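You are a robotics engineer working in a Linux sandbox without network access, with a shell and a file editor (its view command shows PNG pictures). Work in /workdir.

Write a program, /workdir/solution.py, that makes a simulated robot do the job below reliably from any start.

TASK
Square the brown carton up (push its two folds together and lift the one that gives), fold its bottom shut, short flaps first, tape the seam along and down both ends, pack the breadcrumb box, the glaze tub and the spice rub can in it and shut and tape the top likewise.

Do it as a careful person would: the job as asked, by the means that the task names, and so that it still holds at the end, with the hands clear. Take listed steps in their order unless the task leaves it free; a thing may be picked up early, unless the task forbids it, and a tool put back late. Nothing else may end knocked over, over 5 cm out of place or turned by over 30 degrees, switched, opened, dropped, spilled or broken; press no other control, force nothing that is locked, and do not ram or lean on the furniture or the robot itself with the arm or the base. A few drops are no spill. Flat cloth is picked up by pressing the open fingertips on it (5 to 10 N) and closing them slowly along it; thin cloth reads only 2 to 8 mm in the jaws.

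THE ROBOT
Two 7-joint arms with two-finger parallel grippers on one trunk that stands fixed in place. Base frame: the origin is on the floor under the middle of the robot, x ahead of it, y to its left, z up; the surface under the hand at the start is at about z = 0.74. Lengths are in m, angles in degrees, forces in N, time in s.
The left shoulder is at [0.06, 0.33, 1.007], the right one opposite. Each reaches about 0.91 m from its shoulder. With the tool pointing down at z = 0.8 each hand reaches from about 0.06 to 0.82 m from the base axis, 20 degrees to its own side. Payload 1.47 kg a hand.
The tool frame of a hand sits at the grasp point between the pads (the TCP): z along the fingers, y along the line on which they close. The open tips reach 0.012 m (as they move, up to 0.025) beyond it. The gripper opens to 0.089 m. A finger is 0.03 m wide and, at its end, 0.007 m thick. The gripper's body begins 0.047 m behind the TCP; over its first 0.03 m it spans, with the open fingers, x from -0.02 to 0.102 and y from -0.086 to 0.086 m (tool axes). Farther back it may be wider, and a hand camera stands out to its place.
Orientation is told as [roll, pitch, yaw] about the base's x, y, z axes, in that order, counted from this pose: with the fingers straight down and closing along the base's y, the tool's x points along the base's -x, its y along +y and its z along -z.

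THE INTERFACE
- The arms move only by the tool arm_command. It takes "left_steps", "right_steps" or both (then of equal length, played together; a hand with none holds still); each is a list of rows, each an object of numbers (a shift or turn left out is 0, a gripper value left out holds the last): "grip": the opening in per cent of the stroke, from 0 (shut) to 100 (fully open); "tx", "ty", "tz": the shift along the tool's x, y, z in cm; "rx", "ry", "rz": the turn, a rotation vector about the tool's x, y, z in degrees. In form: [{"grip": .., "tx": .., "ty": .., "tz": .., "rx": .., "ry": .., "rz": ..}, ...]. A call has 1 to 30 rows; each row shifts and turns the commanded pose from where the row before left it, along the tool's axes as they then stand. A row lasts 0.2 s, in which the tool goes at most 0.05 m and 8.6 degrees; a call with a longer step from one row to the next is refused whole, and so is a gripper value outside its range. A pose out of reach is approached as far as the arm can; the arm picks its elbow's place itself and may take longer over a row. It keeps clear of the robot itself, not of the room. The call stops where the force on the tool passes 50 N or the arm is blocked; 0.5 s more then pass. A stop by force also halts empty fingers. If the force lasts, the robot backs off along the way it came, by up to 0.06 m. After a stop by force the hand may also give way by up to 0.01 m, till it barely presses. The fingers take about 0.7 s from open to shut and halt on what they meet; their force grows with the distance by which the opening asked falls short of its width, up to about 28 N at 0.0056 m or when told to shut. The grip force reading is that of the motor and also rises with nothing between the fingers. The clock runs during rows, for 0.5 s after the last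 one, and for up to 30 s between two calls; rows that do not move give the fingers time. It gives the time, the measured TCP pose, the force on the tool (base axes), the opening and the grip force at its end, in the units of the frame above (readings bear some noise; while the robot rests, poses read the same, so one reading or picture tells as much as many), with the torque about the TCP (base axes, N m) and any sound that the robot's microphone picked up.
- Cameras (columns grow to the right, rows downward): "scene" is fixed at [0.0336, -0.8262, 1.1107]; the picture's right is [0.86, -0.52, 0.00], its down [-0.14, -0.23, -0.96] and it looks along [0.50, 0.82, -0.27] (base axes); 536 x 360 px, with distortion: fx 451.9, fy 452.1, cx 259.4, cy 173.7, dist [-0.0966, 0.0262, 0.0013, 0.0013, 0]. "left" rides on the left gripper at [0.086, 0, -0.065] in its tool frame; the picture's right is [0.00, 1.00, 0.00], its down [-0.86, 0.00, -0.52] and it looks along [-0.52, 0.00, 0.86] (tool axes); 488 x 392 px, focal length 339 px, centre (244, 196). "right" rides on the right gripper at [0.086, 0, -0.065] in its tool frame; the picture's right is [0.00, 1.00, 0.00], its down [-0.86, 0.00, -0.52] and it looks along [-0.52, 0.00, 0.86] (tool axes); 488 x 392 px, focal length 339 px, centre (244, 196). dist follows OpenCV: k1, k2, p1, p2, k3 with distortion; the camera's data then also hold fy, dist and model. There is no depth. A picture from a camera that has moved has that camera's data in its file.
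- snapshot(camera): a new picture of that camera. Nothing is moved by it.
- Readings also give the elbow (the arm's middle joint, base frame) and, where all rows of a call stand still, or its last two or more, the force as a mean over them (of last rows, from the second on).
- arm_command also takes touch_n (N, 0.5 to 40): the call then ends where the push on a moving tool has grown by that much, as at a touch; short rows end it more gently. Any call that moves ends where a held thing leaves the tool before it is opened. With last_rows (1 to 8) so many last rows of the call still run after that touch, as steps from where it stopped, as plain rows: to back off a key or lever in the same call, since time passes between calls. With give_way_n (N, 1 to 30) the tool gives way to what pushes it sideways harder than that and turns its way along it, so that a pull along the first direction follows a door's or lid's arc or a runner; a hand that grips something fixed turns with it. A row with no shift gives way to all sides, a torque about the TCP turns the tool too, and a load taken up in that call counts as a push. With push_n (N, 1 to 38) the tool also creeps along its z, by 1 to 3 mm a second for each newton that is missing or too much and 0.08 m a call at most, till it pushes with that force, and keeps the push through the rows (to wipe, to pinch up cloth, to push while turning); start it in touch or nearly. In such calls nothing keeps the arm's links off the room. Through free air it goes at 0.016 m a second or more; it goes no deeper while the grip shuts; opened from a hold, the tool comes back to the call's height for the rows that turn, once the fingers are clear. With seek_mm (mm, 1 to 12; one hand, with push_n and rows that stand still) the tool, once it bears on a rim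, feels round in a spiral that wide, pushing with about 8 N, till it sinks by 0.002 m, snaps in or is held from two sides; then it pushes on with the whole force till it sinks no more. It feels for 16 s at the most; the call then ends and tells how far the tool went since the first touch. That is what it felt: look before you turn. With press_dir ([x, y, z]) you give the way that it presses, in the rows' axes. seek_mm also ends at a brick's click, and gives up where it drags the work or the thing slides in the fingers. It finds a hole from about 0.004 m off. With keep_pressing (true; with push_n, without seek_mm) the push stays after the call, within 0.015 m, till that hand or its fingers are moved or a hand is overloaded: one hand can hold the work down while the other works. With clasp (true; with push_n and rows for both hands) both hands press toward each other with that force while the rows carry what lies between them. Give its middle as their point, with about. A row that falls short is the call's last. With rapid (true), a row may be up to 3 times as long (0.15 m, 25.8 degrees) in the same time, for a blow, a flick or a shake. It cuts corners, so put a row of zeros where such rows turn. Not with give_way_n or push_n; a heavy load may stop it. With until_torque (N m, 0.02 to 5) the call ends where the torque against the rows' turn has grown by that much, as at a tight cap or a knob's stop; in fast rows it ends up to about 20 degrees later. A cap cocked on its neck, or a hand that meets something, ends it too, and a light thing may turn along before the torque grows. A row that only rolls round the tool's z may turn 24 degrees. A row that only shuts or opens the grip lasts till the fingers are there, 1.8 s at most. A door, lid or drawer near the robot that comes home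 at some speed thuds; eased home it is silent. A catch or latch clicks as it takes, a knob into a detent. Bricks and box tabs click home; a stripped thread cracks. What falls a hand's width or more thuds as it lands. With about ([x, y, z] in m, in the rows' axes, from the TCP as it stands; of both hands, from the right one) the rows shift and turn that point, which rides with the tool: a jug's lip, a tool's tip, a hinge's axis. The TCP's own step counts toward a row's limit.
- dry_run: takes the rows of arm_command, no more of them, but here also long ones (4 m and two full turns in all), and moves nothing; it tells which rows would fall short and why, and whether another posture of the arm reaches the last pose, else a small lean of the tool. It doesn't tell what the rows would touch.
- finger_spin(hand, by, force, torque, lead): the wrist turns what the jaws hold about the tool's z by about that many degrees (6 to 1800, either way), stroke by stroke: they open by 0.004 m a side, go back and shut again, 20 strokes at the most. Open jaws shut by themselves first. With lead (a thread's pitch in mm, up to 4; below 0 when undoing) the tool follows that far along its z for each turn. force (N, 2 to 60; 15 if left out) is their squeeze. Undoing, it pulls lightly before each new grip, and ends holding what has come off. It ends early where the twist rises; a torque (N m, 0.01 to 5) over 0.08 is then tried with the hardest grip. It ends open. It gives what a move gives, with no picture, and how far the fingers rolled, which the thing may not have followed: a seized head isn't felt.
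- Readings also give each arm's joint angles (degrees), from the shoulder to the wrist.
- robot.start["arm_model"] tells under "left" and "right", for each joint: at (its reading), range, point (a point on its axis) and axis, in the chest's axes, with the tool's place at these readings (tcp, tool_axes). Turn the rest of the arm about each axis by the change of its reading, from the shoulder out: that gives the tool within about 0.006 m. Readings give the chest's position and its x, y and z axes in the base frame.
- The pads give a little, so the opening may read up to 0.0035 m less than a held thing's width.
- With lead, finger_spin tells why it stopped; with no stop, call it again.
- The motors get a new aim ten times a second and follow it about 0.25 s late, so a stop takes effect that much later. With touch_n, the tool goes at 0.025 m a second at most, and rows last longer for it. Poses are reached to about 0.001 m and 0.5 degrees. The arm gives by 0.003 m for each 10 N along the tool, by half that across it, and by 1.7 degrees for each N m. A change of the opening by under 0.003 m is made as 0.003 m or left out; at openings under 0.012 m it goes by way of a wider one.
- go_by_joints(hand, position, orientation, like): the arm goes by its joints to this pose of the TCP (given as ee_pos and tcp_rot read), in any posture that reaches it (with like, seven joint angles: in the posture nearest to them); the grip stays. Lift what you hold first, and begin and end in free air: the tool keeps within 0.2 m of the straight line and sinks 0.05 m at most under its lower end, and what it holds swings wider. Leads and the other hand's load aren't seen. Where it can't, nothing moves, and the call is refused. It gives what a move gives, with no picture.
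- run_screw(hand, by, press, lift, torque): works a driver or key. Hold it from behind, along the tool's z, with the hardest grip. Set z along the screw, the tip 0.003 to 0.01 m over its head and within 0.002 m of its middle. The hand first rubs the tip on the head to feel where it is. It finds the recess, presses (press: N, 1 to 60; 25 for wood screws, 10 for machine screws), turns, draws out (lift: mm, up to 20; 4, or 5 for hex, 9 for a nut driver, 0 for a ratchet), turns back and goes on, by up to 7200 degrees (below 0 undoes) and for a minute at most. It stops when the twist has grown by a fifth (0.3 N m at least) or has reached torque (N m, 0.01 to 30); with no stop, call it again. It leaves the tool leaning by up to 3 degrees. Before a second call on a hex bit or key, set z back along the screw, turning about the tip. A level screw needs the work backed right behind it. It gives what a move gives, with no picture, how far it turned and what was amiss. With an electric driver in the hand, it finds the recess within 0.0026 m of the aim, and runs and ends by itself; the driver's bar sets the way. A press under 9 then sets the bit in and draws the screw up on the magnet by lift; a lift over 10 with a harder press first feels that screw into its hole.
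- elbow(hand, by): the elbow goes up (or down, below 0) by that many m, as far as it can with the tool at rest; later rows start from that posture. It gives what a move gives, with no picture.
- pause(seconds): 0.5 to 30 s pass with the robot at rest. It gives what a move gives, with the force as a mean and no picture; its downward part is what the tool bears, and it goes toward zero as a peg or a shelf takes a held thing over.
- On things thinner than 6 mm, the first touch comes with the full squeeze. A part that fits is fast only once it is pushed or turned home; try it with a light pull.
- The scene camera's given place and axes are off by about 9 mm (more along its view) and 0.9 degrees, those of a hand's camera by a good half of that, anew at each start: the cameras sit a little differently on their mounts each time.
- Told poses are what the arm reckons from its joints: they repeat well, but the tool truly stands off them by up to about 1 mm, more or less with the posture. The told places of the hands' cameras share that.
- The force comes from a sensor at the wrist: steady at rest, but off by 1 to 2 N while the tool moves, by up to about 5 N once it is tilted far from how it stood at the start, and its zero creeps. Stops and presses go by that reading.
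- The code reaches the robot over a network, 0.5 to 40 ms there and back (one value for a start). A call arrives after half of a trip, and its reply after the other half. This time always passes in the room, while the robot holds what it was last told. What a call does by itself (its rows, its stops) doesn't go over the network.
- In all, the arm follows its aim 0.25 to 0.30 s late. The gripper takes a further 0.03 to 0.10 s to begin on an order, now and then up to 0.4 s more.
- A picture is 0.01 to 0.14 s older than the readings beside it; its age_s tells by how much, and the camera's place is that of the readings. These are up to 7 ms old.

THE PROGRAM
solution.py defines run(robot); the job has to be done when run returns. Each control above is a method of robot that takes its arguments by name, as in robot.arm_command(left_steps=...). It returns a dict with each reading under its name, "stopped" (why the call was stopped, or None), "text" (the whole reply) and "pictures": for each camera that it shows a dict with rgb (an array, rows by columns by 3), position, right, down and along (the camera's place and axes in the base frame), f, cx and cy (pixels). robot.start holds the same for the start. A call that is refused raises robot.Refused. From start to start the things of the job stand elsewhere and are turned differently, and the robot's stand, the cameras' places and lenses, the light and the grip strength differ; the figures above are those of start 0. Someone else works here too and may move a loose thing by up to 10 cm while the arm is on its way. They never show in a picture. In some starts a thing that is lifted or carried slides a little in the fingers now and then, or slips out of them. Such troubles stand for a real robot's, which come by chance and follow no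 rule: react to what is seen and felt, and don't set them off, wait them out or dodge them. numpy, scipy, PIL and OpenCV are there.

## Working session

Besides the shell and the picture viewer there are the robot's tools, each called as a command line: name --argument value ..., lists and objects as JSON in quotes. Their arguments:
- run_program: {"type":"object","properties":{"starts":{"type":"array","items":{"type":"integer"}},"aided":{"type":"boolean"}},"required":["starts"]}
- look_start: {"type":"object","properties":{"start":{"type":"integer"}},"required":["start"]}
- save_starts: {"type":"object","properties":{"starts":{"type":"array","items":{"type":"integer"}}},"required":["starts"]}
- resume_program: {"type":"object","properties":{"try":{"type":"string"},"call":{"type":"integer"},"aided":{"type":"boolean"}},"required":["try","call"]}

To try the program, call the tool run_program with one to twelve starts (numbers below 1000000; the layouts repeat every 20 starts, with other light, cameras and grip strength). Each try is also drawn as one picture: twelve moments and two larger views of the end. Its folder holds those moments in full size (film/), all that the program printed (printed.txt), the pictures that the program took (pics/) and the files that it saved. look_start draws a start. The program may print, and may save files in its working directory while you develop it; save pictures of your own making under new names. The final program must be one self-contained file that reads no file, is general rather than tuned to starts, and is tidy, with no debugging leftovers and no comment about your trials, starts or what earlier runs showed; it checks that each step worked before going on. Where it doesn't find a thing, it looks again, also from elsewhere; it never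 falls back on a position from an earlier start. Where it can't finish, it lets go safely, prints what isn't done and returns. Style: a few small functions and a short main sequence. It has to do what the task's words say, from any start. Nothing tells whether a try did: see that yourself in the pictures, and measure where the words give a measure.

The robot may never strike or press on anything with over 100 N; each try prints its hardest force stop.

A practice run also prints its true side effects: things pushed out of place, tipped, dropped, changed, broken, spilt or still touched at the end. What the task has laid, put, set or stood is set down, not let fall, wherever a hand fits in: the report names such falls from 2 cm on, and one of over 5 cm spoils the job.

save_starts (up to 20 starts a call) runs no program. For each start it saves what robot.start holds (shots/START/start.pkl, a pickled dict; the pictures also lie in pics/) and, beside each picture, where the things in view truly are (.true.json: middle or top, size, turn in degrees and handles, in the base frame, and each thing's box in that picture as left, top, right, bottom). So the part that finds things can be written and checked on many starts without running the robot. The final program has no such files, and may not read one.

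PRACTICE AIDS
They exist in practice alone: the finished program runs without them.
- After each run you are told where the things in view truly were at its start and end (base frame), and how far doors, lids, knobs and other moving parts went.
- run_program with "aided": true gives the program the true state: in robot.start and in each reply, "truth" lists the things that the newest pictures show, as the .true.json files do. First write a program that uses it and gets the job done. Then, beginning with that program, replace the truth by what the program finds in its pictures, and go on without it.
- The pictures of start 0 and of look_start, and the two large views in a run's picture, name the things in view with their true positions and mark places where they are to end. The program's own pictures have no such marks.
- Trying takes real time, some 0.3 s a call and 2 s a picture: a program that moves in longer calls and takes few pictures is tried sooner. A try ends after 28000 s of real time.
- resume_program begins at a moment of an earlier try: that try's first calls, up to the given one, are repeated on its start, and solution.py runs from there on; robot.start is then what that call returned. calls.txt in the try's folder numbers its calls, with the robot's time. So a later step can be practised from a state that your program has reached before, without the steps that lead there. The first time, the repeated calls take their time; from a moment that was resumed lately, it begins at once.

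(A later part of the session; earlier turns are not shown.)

```bash
cd /workdir; wc -l src/*.py dev/*; cat dev/mk.sh; cat dev/go.py
```

```text
    90 src/1_base.py
   279 src/2_arms.py
    99 src/3_camera.py
   191 src/4_vision.py
   165 src/5_scene.py
   169 src/6_paths.py
   417 src/7_steps.py
    22 src/8_main.py
    13 dev/cal_test.py
    24 dev/cam.py
    35 dev/col_test.py
    11 dev/crop.py
    27 dev/e1.py
    23 dev/e10.py
    26 dev/e11.py
    18 dev/e12.py
    15 dev/e13.py
    21 dev/e14.py
     4 dev/e15.py
    31 dev/e16.py
    34 dev/e17.py
     9 dev/e18.py
    16 dev/e2.py
    26 dev/e3.py
    24 dev/e4.py
    20 dev/e5.py
    32 dev/e6.py
    31 dev/e7.py
    34 dev/e8.py
    19 dev/e9.py
     4 dev/ed.py
   110 dev/fake.py
    18 dev/fit_test.py
     4 dev/fold.py
    10 dev/go.py
    21 dev/gun.py
    11 dev/insp.py
    56 dev/kin.py
     2 dev/last.sh
    12 dev/layouts.py
     3 dev/lg.sh
   135 dev/lib0.py
     2 dev/mk.sh
     9 dev/plan0.py
     8 dev/rl.py
     2 dev/s.sh
    23 dev/scan1.py
    19 dev/scan2.py
    14 dev/scan3.py
    12 dev/scan4.py
    13 dev/scan5.py
    18 dev/scan6.py
    19 dev/scan7.py
    12 dev/scan8.py
    14 dev/scanlib.py
    12 dev/sheet.py
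     5 dev/src.py
    13 dev/t_seam.py
    29 dev/t_survey.py
   147 dev/tail.py
    12 dev/tl.py
    19 dev/x1.py
  2713 total
#!/bin/bash
cd /workdir; cat "$@" > solution.py; python3 -c "import ast;ast.parse(open('solution.py').read())"
"""go.py [last=N] [snap=1,2] [rows=N] [halt=0] [from=RUN:STEP] -> solution.py with the dev tail"""
import sys,glob,pickle,base64,ast
a=dict(x.split('=') for x in sys.argv[1:]); first,state,n0=0,'',0
if 'from' in a:
    run,first=a['from'].split(':'); first=int(first); d=glob.glob(f'/workdir/runs/{run}*')[0]
    raw=open(f'{d}/state{first:02d}.pkl','rb').read(); n0=pickle.loads(raw)['n']; state=base64.b64encode(raw).decode(); print('resume',d.split('/')[-1],'call',n0)
s=''.join(open(f).read() for f in sorted(glob.glob('/workdir/src/*.py')))
if 'exp' in a: s+=open('/workdir/dev/'+a['exp']+'.py').read()+f"\nJOB[{first}]=('experiment',experiment)\n"; a['last']=first
s+=f"\nN0={n0}; FIRST={first}; LAST={a.get('last',99)}; SNAP=[{a.get('snap','')}]; SNAP_ROWS={a.get('rows',1)}; CHUNK={a.get('chunk',99)}; HALT={a.get('halt',1)}; END_SNAP={a.get('end',1)}; REFUSED_COUNTS=0; EYE={a.get('eye',0)}; SHOWS={a.get('shows',1)}; STATE='{state}'\n"+open('/workdir/dev/tail.py').read()
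ast.parse(s); open('/workdir/solution.py','w').write(s)
```

```bash
cd /workdir; cat src/1_*.py src/2_*.py src/3_*.py
```

```text
"""Squares a flat carton, tapes its bottom, packs three goods in it and tapes its top."""
import itertools
from collections import Counter
from contextlib import contextmanager
from typing import NamedTuple

import cv2
import numpy as np
from scipy.optimize import least_squares, minimize
from scipy.spatial.transform import Rotation

X, Y, Z = np.eye(3)
HANDS = ("left", "right")
SIDE = {"left": 1, "right": -1}
TOOL_DOWN = np.diag([-1.0, 1.0, -1.0])
TABLE = 0.74
CRUISE = 1.08           # height at which the hands pass over everything
TIP = 0.0244            # reach of the shut fingertips beyond the TCP
FINGER = 0.015          # half the width of a finger
STROKE = 0.089
ATTEMPTS = 5


class Trouble(Exception):
    """A step did not work out."""


# ---------------------------------------------------------------- geometry

def vec(*values):
    return np.array(values, float)


def unit(v):
    return v / np.linalg.norm(v)


def turn(axis, degrees):
    return Rotation.from_rotvec(unit(axis) * degrees, degrees=True).as_matrix()


def toward(a, b, degrees):
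    """The direction a, swung by an angle toward the direction b across it."""
    return a * np.cos(np.radians(degrees)) + b * np.sin(np.radians(degrees))


def frame(z, x):
    """Tool axes with the fingers along z and the camera on the side of x."""
    z = unit(z)
    x = unit(x - z * (x @ z))
    return np.column_stack([x, np.cross(z, x), z])


def ramp(value, start, end):
    return float(np.clip((value - start) / (end - start), 0, 1))


class Pose(NamedTuple):
    p: np.ndarray
    R: np.ndarray

    def moved(self, shift):
        return Pose(self.p + shift, self.R)

    def at_height(self, z):
        return Pose(vec(*self.p[:2], z), self.R)

    def turn_to(self, other):
        return Rotation.from_matrix(self.R.T @ other.R).as_rotvec(degrees=True)

    def blend(self, other, k):
        part = Rotation.from_rotvec(self.turn_to(other) * k, degrees=True).as_matrix()
        return Pose(self.p + (other.p - self.p) * k, self.R @ part)

    def steps_to(self, other, step, degrees=8):
        return max(1, int(np.ceil(max(np.linalg.norm(other.p - self.p) / step,
                                      np.linalg.norm(self.turn_to(other)) / degrees))))

    def line_to(self, other, count):
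        return [self.blend(other, (i + 1) / count) for i in range(count)]


def backed(pose, distance):
    return pose.moved(-distance * pose.R[:, 2])


def tool_at(point, R, offset):
    """The pose that puts a point given in the tool frame at a place."""
    return Pose(point - R @ offset, R)


# ---------------------------------------------------------------- arms

MOST_STRAIN = 15
POLE = vec(-0.11, 0)        # stands on the robot's stand, behind the arms
PARKED = Pose(vec(0.5, 0.28, 1.25), frame(-Z, -Y))      # the left hand, out of the right one's way


class Arm:
    """Kinematics of one arm, used to pick a posture that suits a whole path."""

    def __init__(self, start, hand):
        model, chest = start["arm_model"][hand], np.array(start["chest position"])
        self.side = SIDE[hand]
        self.zero = np.array(model["at"])
        self.low, self.high = np.array(model["range"]).T
        self.points = np.array(model["point"]) + chest
        self.axes = [unit(np.array(axis)) for axis in model["axis"]]
        self.skews = [np.cross(np.eye(3), axis) for axis in self.axes]
        self.tool = Pose(np.array(model["tcp"]) + chest,
                         Rotation.from_matrix(np.array(model["tool_axes"]).T).as_matrix())
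        self.wall = max(0.48, (self.points[3] + 0.1 * self.axes[3])[1] + 0.05)     # the wall on the left is no nearer

    def forward(self, joints):
        """The tool's pose, and a point on each joint's axis with its direction."""
        R, shift, points, axes = np.eye(3), np.zeros(3), [], []
        for axis, point, skew, angle in zip(self.axes, self.points, self.skews, np.radians(joints - self.zero)):
            points.append(R @ point + shift)
            axes.append(R @ axis)
            part = np.eye(3) + np.sin(angle) * skew + (1 - np.cos(angle)) * skew @ skew
            shift, R = shift + R @ (point - part @ point), R @ part
        return Pose(R @ self.tool.p + shift, R @ self.tool.R), np.array(points), np.array(axes)

    def solve(self, goal, joints, rounds):
        """The joints that the arm would settle in at a pose, or None."""
        for _ in range(rounds):
            pose, points, axes = self.forward(joints)
            error = np.r_[goal.p - pose.p, 0.3 * pose.R @ np.radians(pose.turn_to(goal))]
            if np.linalg.norm(error) < 3e-4:
                return joints
            J = np.vstack([np.cross(axes, pose.p - points).T, 0.3 * axes.T])
            change = J.T @ np.linalg.solve(J @ J.T + 1e-5 * np.eye(6), error)
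            joints = np.clip(joints + np.degrees(change) * min(1, 0.4 / np.abs(change).max()), self.low, self.high)
        return None

    def strain(self, joints):
        """Grows near joint limits and a straight wrist, and with an elbow that is low, in, out or by the pole."""
        _, points, axes = self.forward(joints)
        housing = points[3] + 0.1 * axes[3]
        forearm = np.vstack([housing, points[5] + self.side * np.outer((0.15, 0.25, 0.34), axes[4])])
        margin = np.minimum(joints - self.low, self.high - joints)
        excess = [*(22 - margin) / 7, (35 - joints[3]) / 10, (joints[3] - 155) / (4 if self.side > 0 else 12), (28 - joints[5]) / 8,
                  (abs(joints[2]) - 55 - abs(joints[1]) / 2) / 18, (1.2 - points[3][2]) / 0.1, (0.27 - self.side * points[3][1]) / 0.06,
                  (housing[1] + 0.085 - self.wall) / 0.009,
                  (0.16 - np.linalg.norm(forearm[:, :2] - POLE, axis=1).min()) / 0.014]
        return float(np.sum(np.maximum(excess, 0) ** 2))

    def path_strain(self, joints, poses, enough):
        worst = 0
        for pose in poses:
            joints = self.solve(pose, joints, 10)
            worst = np.inf if joints is None else max(worst, self.strain(joints))
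            if worst > enough:
                return np.inf
        return worst

    def legs(self, start, end):
        """Postures that lead from one to another while the tool stays near the straight line."""
        a, b, middle = (self.forward(joints)[0].p for joints in (start, end, (start + end) / 2))
        count = int(np.sqrt(np.linalg.norm(middle - (a + b) / 2) / 0.05)) + 1
        legs = []
        for k in np.arange(1, count) / count:
            joints = start + (end - start) * k
            for _ in range(6):
                pose, points, axes = self.forward(joints)
                J = np.cross(axes, pose.p - points).T
                joints = joints + 0.7 * np.degrees(np.linalg.pinv(J) @ (a + (b - a) * k - pose.p))
            legs.append(joints)
        return legs + [end]

    def swing_strain(self, start, end):
        stops = [start] + self.legs(start, end)
        on_way = stops[1:-1] + [(a + b) / 2 for a, b in zip(stops, stops[1:])]
        return max(0, max(map(self.strain, on_way)) - self.strain(start)) / 2 + np.abs(end - start).max() / 400

    def postures(self, path, now):
        """Postures at a path's first pose as (strain, joints), the easiest first."""
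        dx, dy, _ = path[0].p - self.points[0]
        heading = -self.side * np.degrees(np.arctan2(dy, dx))
        seeds = [now] + [vec(heading - swivel, 15, swivel, 120, 0, 60, roll)
                         for swivel in (0, 15, 30, -15, 45, -30, 60, -45, 80, -65, 100) for roll in (0, -110, 110)]
        poses = path[:1]
        for pose in path[1:]:
            if poses[-1].steps_to(pose, 0.02, 6) > 1 or pose is path[-1]:
                poses += poses[-1].line_to(pose, poses[-1].steps_to(pose, 0.05, 12))
        found, least = [], MOST_STRAIN
        for joints in (self.solve(path[0], seed, 30) for seed in seeds):
            if joints is not None and all(np.abs(joints - other).max() > 5 for _, other in found):
                strain = self.path_strain(joints, poses, least + 2)
                found.append((strain + self.swing_strain(now, joints) if strain < np.inf else strain, joints))
                least = min(least, found[-1][0])
        return sorted((item for item in found if item[0] < MOST_STRAIN), key=lambda item: item[0])


class Hands:
    """Both hands: keeps the last readings and turns paths of poses into rows."""

    def __init__(self, robot):
        self.robot = robot
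        self.arms = {hand: Arm(robot.start, hand) for hand in HANDS}
        self.reading = robot.start
        self.aim = {hand: self.pose(hand) for hand in HANDS}
        self.clear = CRUISE         # the height from which the hands are free to leave
        self.carrying = {}          # the least opening at which a hand still has its load
        self.holding_down = set()
        self.heard = Counter()

    @property
    def free(self):
        return [hand for hand in HANDS if hand not in self.carrying and hand not in self.holding_down]

    def pose(self, hand):
        R = Rotation.from_euler("xyz", self.reading[hand + "_tcp_rot"], degrees=True).as_matrix()
        return Pose(np.array(self.reading[hand + "_ee_pos"]), R @ TOOL_DOWN)

    def force(self, hand):
        return np.array(self.reading[hand + "_wrist_force"])

    def width(self, hand):
        return self.reading[hand + "_grip_width"]

    def joints(self, hand):
        return np.array(self.reading[hand + "_joint angles"])

    def note(self, reply, aims=()):
        """Takes in a call's reply and checks the loads; gives why the call was stopped."""
        self.reading, stop = reply, reply["stopped"] or ""
        self.heard.update(reply["text"].partition("heard: ")[2].partition("\n")[0].split(", "))
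        self.aim.update({hand: self.pose(hand) for hand in HANDS} if stop else aims)
        for hand, least in list(self.carrying.items()):
            if self.width(hand) < least:
                del self.carrying[hand]
                raise Trouble(f"a thing slipped out of the {hand} hand")
        if stop and "as much as was asked" not in stop and "held thing left" not in stop:
            raise Trouble(f"the arm was stopped: {stop}")
        return stop

    def rows(self, hand, poses, grip):
        rows = []
        for a, b in zip([self.aim[hand]] + poses, poses):
            values = np.r_[100 * a.R.T @ (b.p - a.p), a.turn_to(b)]
            rows.append(dict(zip(("tx", "ty", "tz", "rx", "ry", "rz"), map(float, values))))
            if grip is not None:
                rows[-1]["grip"] = float(grip[hand] if isinstance(grip, dict) else grip)
        return rows

    def sample(self, paths, step):
        """Cuts paths into rows, so that the hands reach their waypoints together."""
        poses = {hand: [self.aim[hand]] for hand in paths}
        for i in range(max(map(len, paths.values()), default=0)):
            goals = {hand: path[min(i, len(path) - 1)] for hand, path in paths.items()}
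            count = max(poses[hand][-1].steps_to(goal, step) for hand, goal in goals.items())
            for hand, goal in goals.items():
                poses[hand] += poses[hand][-1].line_to(goal, count)
        return part(poses, 1)

    def move(self, paths, step=0.045, grip=None, **options):
        """Follows {hand: waypoints}; tells whether an asked-for touch ended the move."""
        todo = self.sample(paths, step)
        while any(todo.values()):
            batch = part(todo, 0, 30)
            steps = {hand + "_steps": self.rows(hand, poses, grip) for hand, poses in batch.items()}
            stop = self.note(self.robot.arm_command(**steps, **options), {hand: batch[hand][-1] for hand in batch})
            if "as much as was asked" in stop:
                return True
            if stop:        # fingers that leave a pressed flap count as losing a thing: go on from there
                gaps = [[self.aim[hand].steps_to(pose, 0.001, 0.5) for pose in batch[hand]] for hand in batch]
                todo = self.sample(part(todo, int(np.argmin(np.sum(gaps, axis=0)))), step * 1.05)
            else:
                todo = part(todo, 30)
                self.check_arrival(paths)
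        return False

    def check_arrival(self, hands):
        for hand in hands:
            if f"{hand} hand out of reach" in self.reading["text"]:
                wanted, self.aim[hand] = self.aim[hand], self.pose(hand)
                if wanted.steps_to(self.aim[hand], 0.015, 5) > 1:
                    raise Trouble(f"the {hand} hand fell short of its aim")

    def wait(self, seconds):
        self.note(self.robot.pause(seconds=seconds))

    def shift(self, hand, by, **options):
        return self.move({hand: [self.aim[hand].moved(by)]}, **options)

    def take(self, hand, least, most):
        """Shuts the fingers and checks that they hold something of the right width."""
        self.shift(hand, 0, grip=0)
        if not least <= self.width(hand) <= most:
            self.release(hand, 0.025)
            raise Trouble(f"the {hand} hand did not get hold")
        self.carrying[hand] = least

    def release(self, hand, by):
        self.carrying.pop(hand, None)
        self.shift(hand, 0, grip=100 * min(1, (self.width(hand) + by) / STROKE))

    def press(self, hand, direction, newtons, reach, free=None, give=0.0004):
        """Creeps along a direction until the hand pushes that much harder than when it was free."""
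        start, free = self.aim[hand].p, self.force(hand) if free is None else free
        while (missing := newtons - (free - self.force(hand)) @ direction) > 0.5:
            if (self.aim[hand].p - start) @ direction > reach:
                raise Trouble(f"the {hand} hand felt nothing to press on")
            self.shift(hand, direction * np.clip(missing * give, 0.001, 0.002 + 2.5 * give))

    def let_go(self):
        """Sets down what is carried and takes both hands away."""
        for hand in list(self.carrying):
            self.move({hand: [self.aim[hand].at_height(TABLE + 0.03)]}, touch_n=4)
            self.release(hand, 0.012)
        self.holding_down.clear()
        self.move({hand: [backed(pose, 0.03)] for hand, pose in self.aim.items() if pose.p[2] < self.clear - 0.01}, 0.015)
        self.withdraw()

    def withdraw(self):
        """Takes the free hands straight up and over to their own sides."""
        self.move({hand: [pose.at_height(max(self.clear, pose.p[2])), aside(hand, pose)]
                   for hand, pose in self.aim.items()
                   if hand in self.free and np.linalg.norm(aside(hand, pose).p - pose.p) > 0.01})

    def swing(self, hand, path):
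        """Goes by the joints to a path's first pose, in the posture that suits the whole path."""
        arm = self.arms[hand]
        for _, joints in arm.postures(path, self.joints(hand))[:4]:
            try:
                for leg in arm.legs(self.joints(hand), joints):
                    self.go_by_joints(hand, arm.forward(leg)[0], leg)
                return
            except self.robot.Refused:
                continue
        raise Trouble(f"the {hand} arm has no posture for its next path")

    def go_by_joints(self, hand, pose, joints):
        angles = Rotation.from_matrix(pose.R @ TOOL_DOWN).as_euler("xyz", degrees=True)
        self.reading = self.robot.go_by_joints(hand=hand, position=pose.p.tolist(),
                                               orientation=angles.tolist(), like=joints.tolist())
        if self.note(self.reading, {hand: self.pose(hand)}):
            raise Trouble(f"the {hand} arm was stopped on its way")

    def effort(self, hand, path):
        postures = self.arms[hand].postures(round_trip(hand, path), self.joints(hand))
        return postures[0][0] if postures else np.inf

    def ready(self, paths, grip=None):
        """Brings hands from above to the first poses of their paths."""
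        self.withdraw()
        if "left" in set(self.free) - set(paths):
            if max(pose.p[1] for pose in paths["right"]) > self.aim["left"].p[1] - 0.22:
                self.swing("left", [PARKED])
        for hand, path in paths.items():
            self.swing(hand, round_trip(hand, path))
        self.move(part(paths, 0, 1), grip=grip)


def part(paths, start, stop=None):
    return {hand: path[start:stop] for hand, path in paths.items()}


def aside(hand, pose):
    """A pose at cruising height, with the fingers turned down, that leaves the middle to the other hand."""
    y = np.clip(pose.p[1], 0.03, 0.28) if hand == "left" else min(pose.p[1], -0.33)
    upright = Rotation.align_vectors([-Z], [pose.R[:, 2]])[0].as_matrix()
    return Pose(vec(np.clip(pose.p[0], 0.42, 0.5), y, max(CRUISE, pose.p[2])), upright @ pose.R)


def round_trip(hand, path):
    leaving = path[-1].at_height(max(path[0].p[2], path[-1].p[2]))
    return [aside(hand, path[0]), *path, leaving, aside(hand, leaving)]

# ---------------------------------------------------------------- cameras

CAMERA_PLACE = vec(0.086, 0, -0.065)
CAMERA_AXES = np.column_stack([Y, unit(vec(-0.8566, 0, -0.516)), unit(vec(-0.516, 0, 0.8566))])


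def eye_pose(eye, target, heading):
    """The tool pose whose camera looks from eye at target, the picture's top toward a heading."""
    along, up = unit(target - eye), toward(X, Y, heading)
    down = -unit(up - along * (up @ along))
    return tool_at(eye, np.column_stack([np.cross(down, along), down, along]) @ CAMERA_AXES.T, CAMERA_PLACE)


class View:
    """A hand camera's picture, with the camera's place corrected for its mount."""

    def __init__(self, hand, picture, mount):
        self.hand, self.picture = hand, picture
        self.rgb = np.asarray(picture["rgb"])
        self.f, self.centre = picture["f"], vec(picture["cx"], picture["cy"])
        self.masks = {}
        self.remount(mount)

    def remount(self, mount):
        told = np.array([self.picture[key] for key in ("right", "down", "along")])
        self.position = self.picture["position"] + mount[:3] @ told
        self.axes = Rotation.from_rotvec(mount[3:]).as_matrix().T @ told

    def project(self, points):
        local = (points - self.position) @ self.axes.T
        return self.f * local[..., :2] / np.maximum(local[..., 2:], 0.02) + self.centre - 0.5

    def sample(self, layer, grid):
        """The values of a layer of this picture at a grid of points in the room."""
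        pixels = self.project(np.array(grid)).astype(np.float32)
        return cv2.remap(layer, pixels, None, cv2.INTER_LINEAR, borderMode=cv2.BORDER_REPLICATE)

    def rays(self, pixels):
        flat = (np.asarray(pixels) + 0.5 - self.centre) / self.f
        return np.column_stack([flat, np.ones(len(flat))]) @ self.axes

    def on_level(self, pixels, z):
        rays = self.rays(pixels)
        return self.position + rays * ((z - self.position[2]) / np.minimum(rays[:, 2], -0.05))[:, None]


def match_features(views):
    """Pixels that show the same spot, for every pair of views."""
    sift, matcher = cv2.SIFT_create(contrastThreshold=0.02), cv2.BFMatcher()
    found = []
    for view in views:
        grey = cv2.cvtColor(view.rgb, cv2.COLOR_RGB2GRAY)
        points, marks = sift.detectAndCompute(cv2.normalize(grey, None, 0, 255, cv2.NORM_MINMAX), None)
        if len(points) > 10:
            found.append((view, np.array([point.pt for point in points]) - 0.25, marks))
    pairs = []
    for (a, spots_a, marks_a), (b, spots_b, marks_b) in itertools.combinations(found, 2):
        good = [m for m, n in matcher.knnMatch(marks_a, marks_b, k=2) if m.distance < 0.75 * n.distance]
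        if len(good) > 8 and np.linalg.norm(a.position - b.position) > 0.04:
            pairs.append((a, b, spots_a[[m.queryIdx for m in good]], spots_b[[m.trainIdx for m in good]]))
    return pairs


def triangulate(a, b, pixels_a, pixels_b):
    """Where the rays of two views meet, and by how many pixels they miss each other."""
    u, v, base = a.rays(pixels_a), b.rays(pixels_b), b.position - a.position
    normal = np.cross(u, v)
    size = np.maximum(np.linalg.norm(normal, axis=1), 1e-6)
    s = np.sum(np.cross(base, v) * normal, axis=1) / size ** 2
    t = np.sum(np.cross(base, u) * normal, axis=1) / size ** 2
    miss = a.f * (normal @ base) / size / np.hypot(s, t)
    return (a.position + u * s[:, None] + b.position + v * t[:, None]) / 2, miss


def calibrate(views):
    """Finds how each camera sits on its mount; also gives the spots that the views agree on."""
    spread = np.tile([0.005, 0.005, 0.012, 0.01, 0.01, 0.01], 2)

    def misses(values, pairs):
        for view in views:
            view.remount((values * spread).reshape(2, 6)[HANDS.index(view.hand)])
        return np.concatenate([triangulate(*pair)[1] / 0.3 for pair in pairs] + [values])

    def sound(pair, limit):
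        points, miss = triangulate(*pair)
        keep = (np.abs(miss) < limit) & (points[:, 2] > TABLE - 0.06) & (points[:, 2] < TABLE + 0.3)
        return (*pair[:2], pair[2][keep], pair[3][keep])

    values, pairs = np.zeros(12), match_features(views)
    for limit in (25, 4, 1.2):
        kept = [sound(pair, limit) for pair in pairs]
        values = least_squares(misses, values, args=(kept,), loss="soft_l1").x
        misses(values, kept)
    for hand in HANDS:
        if sum(len(pair[2]) for pair in kept if hand in (pair[0].hand, pair[1].hand)) < 40:
            raise Trouble(f"the {hand} camera saw too little to be calibrated")
    return dict(zip(HANDS, (values * spread).reshape(2, 6))), np.vstack([triangulate(*pair)[0] for pair in kept])
```

```bash
cd /workdir; cat src/4_*.py src/5_*.py
```

```text
# ---------------------------------------------------------------- shapes and finding them

HALF_LONG, HALF_WIDE = 0.109, 0.0788        # outer faces of the squared carton
LONG_HINGE, SHORT_HINGE = 0.051, 0.047      # the flaps' creases, from the middle of the walls
FLAP, CARD = 0.076, 0.0035
CARTON = "carton"
OPEN, SHUT = (0, 0), (90, 90)               # angles of the short and the long flaps of one end


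class Shape(NamedTuple):
    """How a thing looks."""
    name: str
    colour: str
    period: int         # the turn after which it looks the same
    solids: list        # convex parts that show the colour
    foot: object = None  # of a body under them that may show it or bear a label


class Place(NamedTuple):
    x: float
    y: float
    heading: float

    @property
    def along(self):
        return toward(X, Y, self.heading)

    @property
    def across(self):
        return toward(X, Y, self.heading + 90)

    def point(self, along=0.0, across=0.0, z=0.0):
        return vec(self.x, self.y, z) + along * self.along + across * self.across

    def facing(self, heading):
        """The same place, told from the end that points nearer to a heading."""
        return self._replace(heading=heading + (self.heading - heading + 90) % 180 - 90)

    def distance(self, other):
        """How far a point 0.1 m from the middle moves between two places, at most."""
        return np.hypot(self.x - other.x, self.y - other.y) + 0.1 * np.radians(abs(self.heading - other.heading))


def block(xs, ys, zs):
    return np.array(list(itertools.product(xs, ys, zs)), float)


def disc(x, y, z, radius):
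    return np.array([vec(x, y, z) + radius * toward(X, Y, angle) for angle in range(0, 360, 15)])


def carton_shape(upper, lower, height, stance=np.eye(3)):
    """The squared carton: its flaps' angles at both ends, the height of its middle and how it is tipped."""
    solids = []
    walls = ((X, HALF_LONG, 0.075, SHORT_HINGE), (Y, HALF_WIDE, 0.107, LONG_HINGE))
    for (kind, (axis, half, width, hinge)), side in itertools.product(enumerate(walls), (1, -1)):
        out = side * axis
        along, middle = np.cross(Z, out), out * (half - CARD / 2)
        card = (-CARD / 2, CARD / 2)
        solids.append(middle + block((-width, width), card, (-hinge, hinge)) @ [along, out, Z])
        for end, angle in ((Z, upper[kind]), (-Z, lower[kind])):
            axes = [along, toward(out, end, angle), toward(end, -out, angle)]
            solids.append(middle + end * hinge + block((0.003 - width, width - 0.003), card, (0, FLAP)) @ axes)
    period = 180 if upper == lower or stance[2, 2] > 0.5 else 360
    return Shape(CARTON, "brown", period, [solid @ stance.T + Z * height for solid in solids])


FLAT = Shape(CARTON, "brown", 180, [block((-0.181, 0.181), (-0.05, 0.05), (TABLE, TABLE + 0.008)),
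                                      block((-0.178, 0.178), (-0.126, 0.126), (TABLE, TABLE + 0.009))])
GUN = Shape("tape gun", "red", 360, [disc(0.037, 0.0105, TABLE + 0.054, 0.034),
                                     block((-0.154, -0.024), (-0.028, -0.006), (TABLE + 0.015, TABLE + 0.043))])
BOX = Shape("breadcrumb box", "yellow", 180, [block((-0.0475, 0.0475), (-0.026, 0.026), (TABLE, TABLE + 0.04))])
TUB = Shape("glaze tub", "red", 15, [disc(0, 0, TABLE + 0.043, 0.027)], disc(0, 0, TABLE, 0.021))
CAN = Shape("spice rub can", "green", 15, [disc(0, 0, TABLE + 0.036, 0.026)], disc(0, 0, TABLE, 0.026))
GOODS = (BOX, TUB, CAN)


def tints(view):
    """Red over green and green over blue as logarithms, zero for grey, and the brightness."""
    picture = cv2.GaussianBlur(view.rgb.astype(np.float32), (0, 0), 0.8) + 4
    red, green, blue = np.log(picture).transpose(2, 0, 1)
    a, b, light = red - green, green - blue, picture.mean(axis=2)
    grey = (light > 70) & (light < 245) & (np.abs(a - 0.02) < 0.12) & (np.abs(b - 0.06) < 0.14)
    if grey.mean() < 0.02:
        return a, b, light
    return a - np.median(a[grey]), b - np.median(b[grey]), light


def blobs(mask, least):
    outlines = cv2.findContours(mask.astype(np.uint8), cv2.RETR_EXTERNAL, cv2.CHAIN_APPROX_SIMPLE)[0]
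    return [outline for outline in outlines if cv2.contourArea(outline) > least]


def colour_map(view, colour):
    """1 where a view shows the colour, -1 where it does not and 0 where the fingers or a glare hide it."""
    if colour not in view.masks:
        a, b, light = tints(view)
        if colour == "brown":
            mask = (a + b > 0.22) & (a > 0.04) & (a - b < 0.25) & (b - a < 0.33) & (light > 22)
        else:
            tinted = {"red": (a > 0.3) & (a - b > 0.28), "green": (a < -0.11) & (b > -0.03),
                      "yellow": b - np.maximum(a, 0) > np.interp(light, (150, 220), (0.2, 0.07))}[colour] & (light > 35)
            mask = np.zeros(light.shape, np.uint8)
            for outline in blobs(cv2.morphologyEx(tinted.astype(np.uint8), cv2.MORPH_CLOSE, np.ones((5, 5))), 40):
                solid = cv2.contourArea(outline) > 0.5 * cv2.contourArea(cv2.convexHull(outline))
                cv2.fillPoly(mask, [cv2.convexHull(outline) if solid or colour != "red" else outline], 1)
        _, parts = cv2.connectedComponents(((light < 80) & (mask == 0)).astype(np.uint8))
        fingers = np.isin(parts, parts[-1][parts[-1] > 0])
        fingers[:len(parts) // 2] = False
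        hidden = cv2.dilate(fingers.astype(np.uint8), np.ones((5, 5))) | (light > 225) & (mask == 0)
        view.masks[colour] = cv2.GaussianBlur(np.float32(np.where(hidden, 0, 2.0 * mask - 1)), (0, 0), 1.5)
    return view.masks[colour]


def silhouette(view, shape, place):
    """2 where the shape's colour must show in a view and 1 where it may."""
    canvas = np.zeros(view.rgb.shape[:2], np.uint8)
    axes = np.array([place.along, place.across, Z])
    body = [] if shape.foot is None else [(np.vstack([shape.foot, *shape.solids]), 1)]
    for solid, value in body + [(solid, 2) for solid in shape.solids]:
        corners = view.project(solid @ axes + place.point())
        cv2.fillConvexPoly(canvas, cv2.convexHull(np.int32(corners * 16)), value, shift=4)
    return canvas


def overlap(views, shape, place):
    """Pixels of the right colour less those of a wrong one; a view that misses the thing counts little."""
    total = 0
    for view in views:
        colours, mask = colour_map(view, shape.colour), silhouette(view, shape, place)
        score = float(colours[mask == 2].sum() + np.maximum(colours[mask == 1], 0).sum() / 2)
        total += max(score, score / 8)
    return total


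def likeness(views, shape, place):
    """Near 1 where the shape's silhouette is filled with its colour and the rim round it is not."""
    inside, rim = [], []
    for view in views:
        colours, mask = colour_map(view, shape.colour), silhouette(view, shape, place)
        near, far = (cv2.dilate(mask, np.ones((size, size))) > 0 for size in (5, 15))
        inside.append(colours[mask == 2])
        rim.append(-colours[far > near])
    means = [part.sum() / (np.abs(part).sum() + 100) for part in map(np.concatenate, (inside, rim))]
    return sum(means) / 2


def refine(views, shape, guess):
    scale = vec(0.01, 0.01, 4 * (shape.period > 15))
    result = minimize(lambda d: 3 * d @ d - overlap(views, shape, Place(*(guess + d * scale))), np.zeros(3),
                      method="Nelder-Mead",
                      options=dict(initial_simplex=np.vstack([np.zeros(3), np.eye(3)]), xatol=0.03, fatol=np.inf))
    return Place(*(guess + result.x * scale))


def guesses(views, shape, heading):
    """Places that put the shape on a blob of its colour, turned the way that covers most."""
    anchors = [np.mean(solid, axis=0) for solid in (shape.solids if shape is GUN else [np.vstack(shape.solids)])]
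    size = np.prod(np.sort(np.ptp(np.vstack(shape.solids), axis=0))[1:])
    level, spots = anchors[0][2], []
    for view in views:
        least = 0.08 * size * (view.f / (view.position[2] - level + 0.1)) ** 2
        for outline in blobs(colour_map(view, shape.colour) > 0.5, least):
            moments = cv2.moments(outline)
            spot = view.on_level([vec(moments["m10"], moments["m01"]) / moments["m00"]], level)[0]
            if 0.15 < spot[0] < 0.85 and abs(spot[1]) < 0.65 and all(np.linalg.norm(spot - s) > 0.025 for s in spots):
                spots.append(spot)
    headings = heading + np.arange(-shape.period / 2, shape.period / 2, 15)
    return [max((Place(*(spot - turn(Z, h) @ anchor)[:2], h) for h in headings for anchor in anchors),
                key=lambda place: overlap(views, shape, place)) for spot in spots]


def best_fit(views, shapes, starts):
    """The shape and the place that explain the views best, as (likeness, shape, place)."""
    places = [(shape, refine(views, shape, refine(views, shape, start))) for shape in shapes for start in starts]
    return max([(likeness(views, *fit), *fit) for fit in places], key=lambda fit: fit[0], default=(0, None, None))


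def seam_line(view, place, top):
    """The place nearby that lies best on the thin line between the shut flaps, and that line's contrast."""
    light, alongs = np.log(tints(view)[2]), np.arange(-0.09, 0.1, 0.006)

    def contrast(spot):
        middles = spot.point(z=top) + np.outer(alongs, spot.along)
        left, line, right = view.sample(light, [middles + spot.across * off for off in (-0.003, 0, 0.003)])
        return np.minimum(np.abs(line - left), np.abs(line - right)).clip(0, 0.25).mean()

    spots = [Place(*place.point(0, shift)[:2], place.heading + twist)
             for shift in np.arange(-0.016, 0.016, 0.0005) for twist in np.arange(-7, 7, 0.4)]
    return max((contrast(spot), spot) for spot in spots)[::-1]

# ---------------------------------------------------------------- what is on the table

OUTLOOKS = {"left": [((0.45, 0.12, 1.25), (0.62, -0.05), -80), ((0.42, 0.16, 1.25), (0.46, 0.14), 0),
                     ((0.45, 0.22, 1.2), (0.58, -0.08), 60)],
            "right": [((0.45, -0.26, 1.25), (0.62, -0.15), 80), ((0.42, -0.3, 1.25), (0.46, -0.28), 0),
                      ((0.45, -0.36, 1.2), (0.58, -0.1), -60)]}
FOOTPRINTS = {GUN.name: [(0.04, 0.01, 0.064), (-0.05, -0.017, 0.02), (-0.12, -0.017, 0.02), (0.13, -0.04, 0.03)],
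              BOX.name: [(along, 0, 0.03) for along in (-0.024, 0, 0.024)],
              TUB.name: [(0, 0, 0.027)], CAN.name: [(0, 0, 0.026)]}
LEAFLET_LEAN = 0.58


def leaflet_foot(spots):
    """The line x = a * y + b where the leaning leaflet stands, from the spots seen above the things."""
    x, y, z = spots[spots[:, 2] > TABLE + 0.07].T
    if len(x) < 20:
        return vec(0, 1)
    foot = x - LEAFLET_LEAN * (z - TABLE)
    line = vec(0, np.median(foot))
    for scale in (0.03, 0.005):
        line = least_squares(lambda line: np.polyval(line, y) - foot, line, loss="cauchy", f_scale=scale).x
    return line


def table_end(view):
    """The y of the first sharp fall in brightness toward the left, where the table meets the wall."""
    ys = np.arange(0.44, 0.68, 0.002)
    light = view.sample(tints(view)[2], [[(x, y, TABLE) for x in np.arange(0.36, 0.6, 0.005)] for y in ys])
    fall = np.median(np.log(light[:-5] / light[5:]), axis=1)
    return ys[np.argmax(fall > 0.6 * max(fall.max(), 0.08)) + 4]


class Scene:
    """Where the things were last seen, and the room that they leave."""

    def __init__(self, hands):
        self.hands = hands
        self.mounts = dict.fromkeys(HANDS, np.zeros(6))
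        self.shapes = {shape.name: shape for shape in (FLAT, GUN, *GOODS)}
        self.places = {CARTON: Place(0.45, -0.1, -90), GUN.name: Place(0.5, -0.4, 0)}
        self.places.update({good.name: Place(0.45, 0.2, 0) for good in GOODS})
        self.leaflet = None
        self.gun_home = None        # where the tape gun was taken from, until it is back there
        self.tape_laid = Counter()  # how often tape was heard coming off the roll, for each stretch

    def view(self, hand):
        return View(hand, self.hands.robot.snapshot(camera=hand)["pictures"][hand], self.mounts[hand])

    def views_from(self, outlooks):
        views = []
        for hand in self.hands.free:
            self.hands.withdraw()
            for eye, target, heading in outlooks[hand]:
                pose = eye_pose(vec(*eye), vec(*target, TABLE), heading)
                self.hands.swing(hand, [pose, aside(hand, pose)])
                views.append(self.view(hand))
        return views

    def survey(self):
        pictures, left = self.hands.robot.start["pictures"], self.hands.arms["left"]
        for hand, y in (("right", -0.28), ("left", 0.18)):
            self.hands.swing(hand, [Pose(vec(0.47, y, 1.13), frame(-Z, -Y))])
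        views = [self.view("left")] + [View(hand, pictures[hand], self.mounts[hand]) for hand in HANDS]
        views += self.views_from(OUTLOOKS)
        self.mounts, spots = calibrate(views)
        left.wall = max(left.wall, table_end(views[0]))
        self.leaflet = leaflet_foot(spots)
        for shape in (FLAT, GUN, *GOODS):
            if not self.identify(views, [shape]):
                self.find(shape)

    def identify(self, views, shapes):
        """Notes where the views show a thing and which of some shapes it has; tells whether they show it."""
        name = shapes[0].name
        known, gun_hub = self.places[name], self.places[GUN.name].point(0.04)
        fit, shape, place = best_fit(views, shapes, [known])
        for candidate in shapes if fit < 0.9 else ():
            starts = [start for start in guesses(views, candidate, known.heading)
                      if name != TUB.name or np.linalg.norm(start.point() - gun_hub) > 0.06]
            other = best_fit(views, [candidate], starts)
            if other[0] > fit + 0.01:
                fit, shape, place = other
        if fit > 0.75:
            self.shapes[name], self.places[name] = shape, place
        return fit > 0.75

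    def find(self, *shapes):
        """Looks at where a thing was, then all over the table; gives the shape that it has."""
        x, y, _ = self.places[shapes[0].name]
        near = {hand: [((x - 0.04, np.clip(y + SIDE[hand] * 0.2, -0.4, 0.2), 1.26), (x + 0.02, y), 60 * SIDE[hand])]
                for hand in HANDS}
        for outlooks in (near, OUTLOOKS):
            if self.identify(self.views_from(outlooks), shapes):
                return self.shapes[shapes[0].name]
        raise Trouble(f"the {shapes[0].name} was not found")

    def still_there(self, name, hands, correct=False):
        """Tells whether some hands see a thing at its place, which a good view may correct a little."""
        known = self.places[name]
        fit, _, place = best_fit([self.view(hand) for hand in hands], [self.shapes[name]], [known])
        if correct and fit > 0.88 and place.distance(known) < 0.012:
            self.places[name] = Place(*np.mean([place, known], axis=0))
        return fit > 0.5 and place.distance(known) < 0.015

    def approach(self, name, plan, height, grip):
        """Lowers hands by feel to the start of the paths planned for a thing's place, looking before and after."""
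        earlier = None
        for _ in range(4):
            known = self.places[name]
            confirmed = earlier is not None and earlier.distance(known) < 0.006
            paths = {hand: [path[0].at_height(height)] + path for hand, path in plan(known).items()}
            self.hands.ready(paths, grip)
            self.hands.clear = height
            if self.still_there(name, paths, correct=True) or confirmed:
                blocked = self.hands.move(part(plan(self.places[name]), 0, 1), step=0.02, touch_n=5)
                if not blocked and (self.still_there(name, paths) or confirmed):
                    return self.places[name]
            earlier = known
            self.find(self.shapes[name])
        raise Trouble(f"the hands did not get to the {name}")

    @contextmanager
    def making(self, wanted):
        """Looks after the work inside, however it ends, whether the carton has taken the shape wanted."""
        before = self.shapes[CARTON]
        try:
            yield
        except Trouble as trouble:
            print(f"Broke off: {trouble}.")
            self.hands.let_go()
        if self.find(wanted, before) is not wanted:
            raise Trouble("the carton has not taken its new shape")

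    def room(self, point):
        """The distance from a point on the table to the nearest thing other than the carton."""
        gaps = [np.linalg.norm(point - self.places[name].point(along, across)) - radius
                for name, discs in FOOTPRINTS.items() if name in self.places for along, across, radius in discs]
        return min(*gaps, np.polyval(self.leaflet, point[1]) - point[0])

    def roomiest(self, places, wanted):
        """The first of some places at which points (along, across) have the room wanted, else the best."""
        return max(places, key=lambda place: min(0, *(self.room(place.point(u, v)) - room for u, v, room in wanted)))

    def spots(self, gap, farthest, heading, best_y=-0.112):
        """Places at a distance before the leaflet, which keeps them off the table's edge."""
        ys = sorted(np.arange(best_y + 0.05, -0.225, -0.01), key=lambda y: abs(y - best_y + 0.002))
        spots = [(min(farthest, np.polyval(self.leaflet, y) - gap), y) for y in ys]
        return [Place(x, y, heading(x, y)) for x, y in spots]

    def squaring_spot(self):
        wanted = [(u, v, 0.01) for u in (-0.22, -0.18, -0.14, 0.11) for v in (-0.03, 0.03)]
        wanted += [(u, v, 0.02) for u in (-0.11, 0.11) for v in (-0.12, -0.06, 0.06, 0.12)]
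        return self.roomiest(self.spots(0.22, 0.52, lambda x, y: -90), wanted)

    def folding_spot(self):
        """Where the carton has a short flap toward each hand and leaves room to pick up the goods."""
        wanted = [(u, v, room) for u, room in ((-0.11, 0.085), (0.11, 0.02)) for v in (-0.08, 0, 0.08)]
        return self.roomiest(self.spots(0.24, 0.47, lambda x, y: -90), wanted)

    def taping_spot(self, leftmost):
        """Where the tape gun fits behind the carton and its handle passes the right shoulder."""
        best_y = np.interp(np.polyval(self.leaflet, -0.06), (0.58, 0.66), (leftmost, -0.112))
        places = self.spots(0.21, 0.495, lambda x, y: -167 - 90 * (x - 0.44) + 100 * (y + 0.11), best_y)
        return self.roomiest(places, [(0, 0, 0.165)])
```

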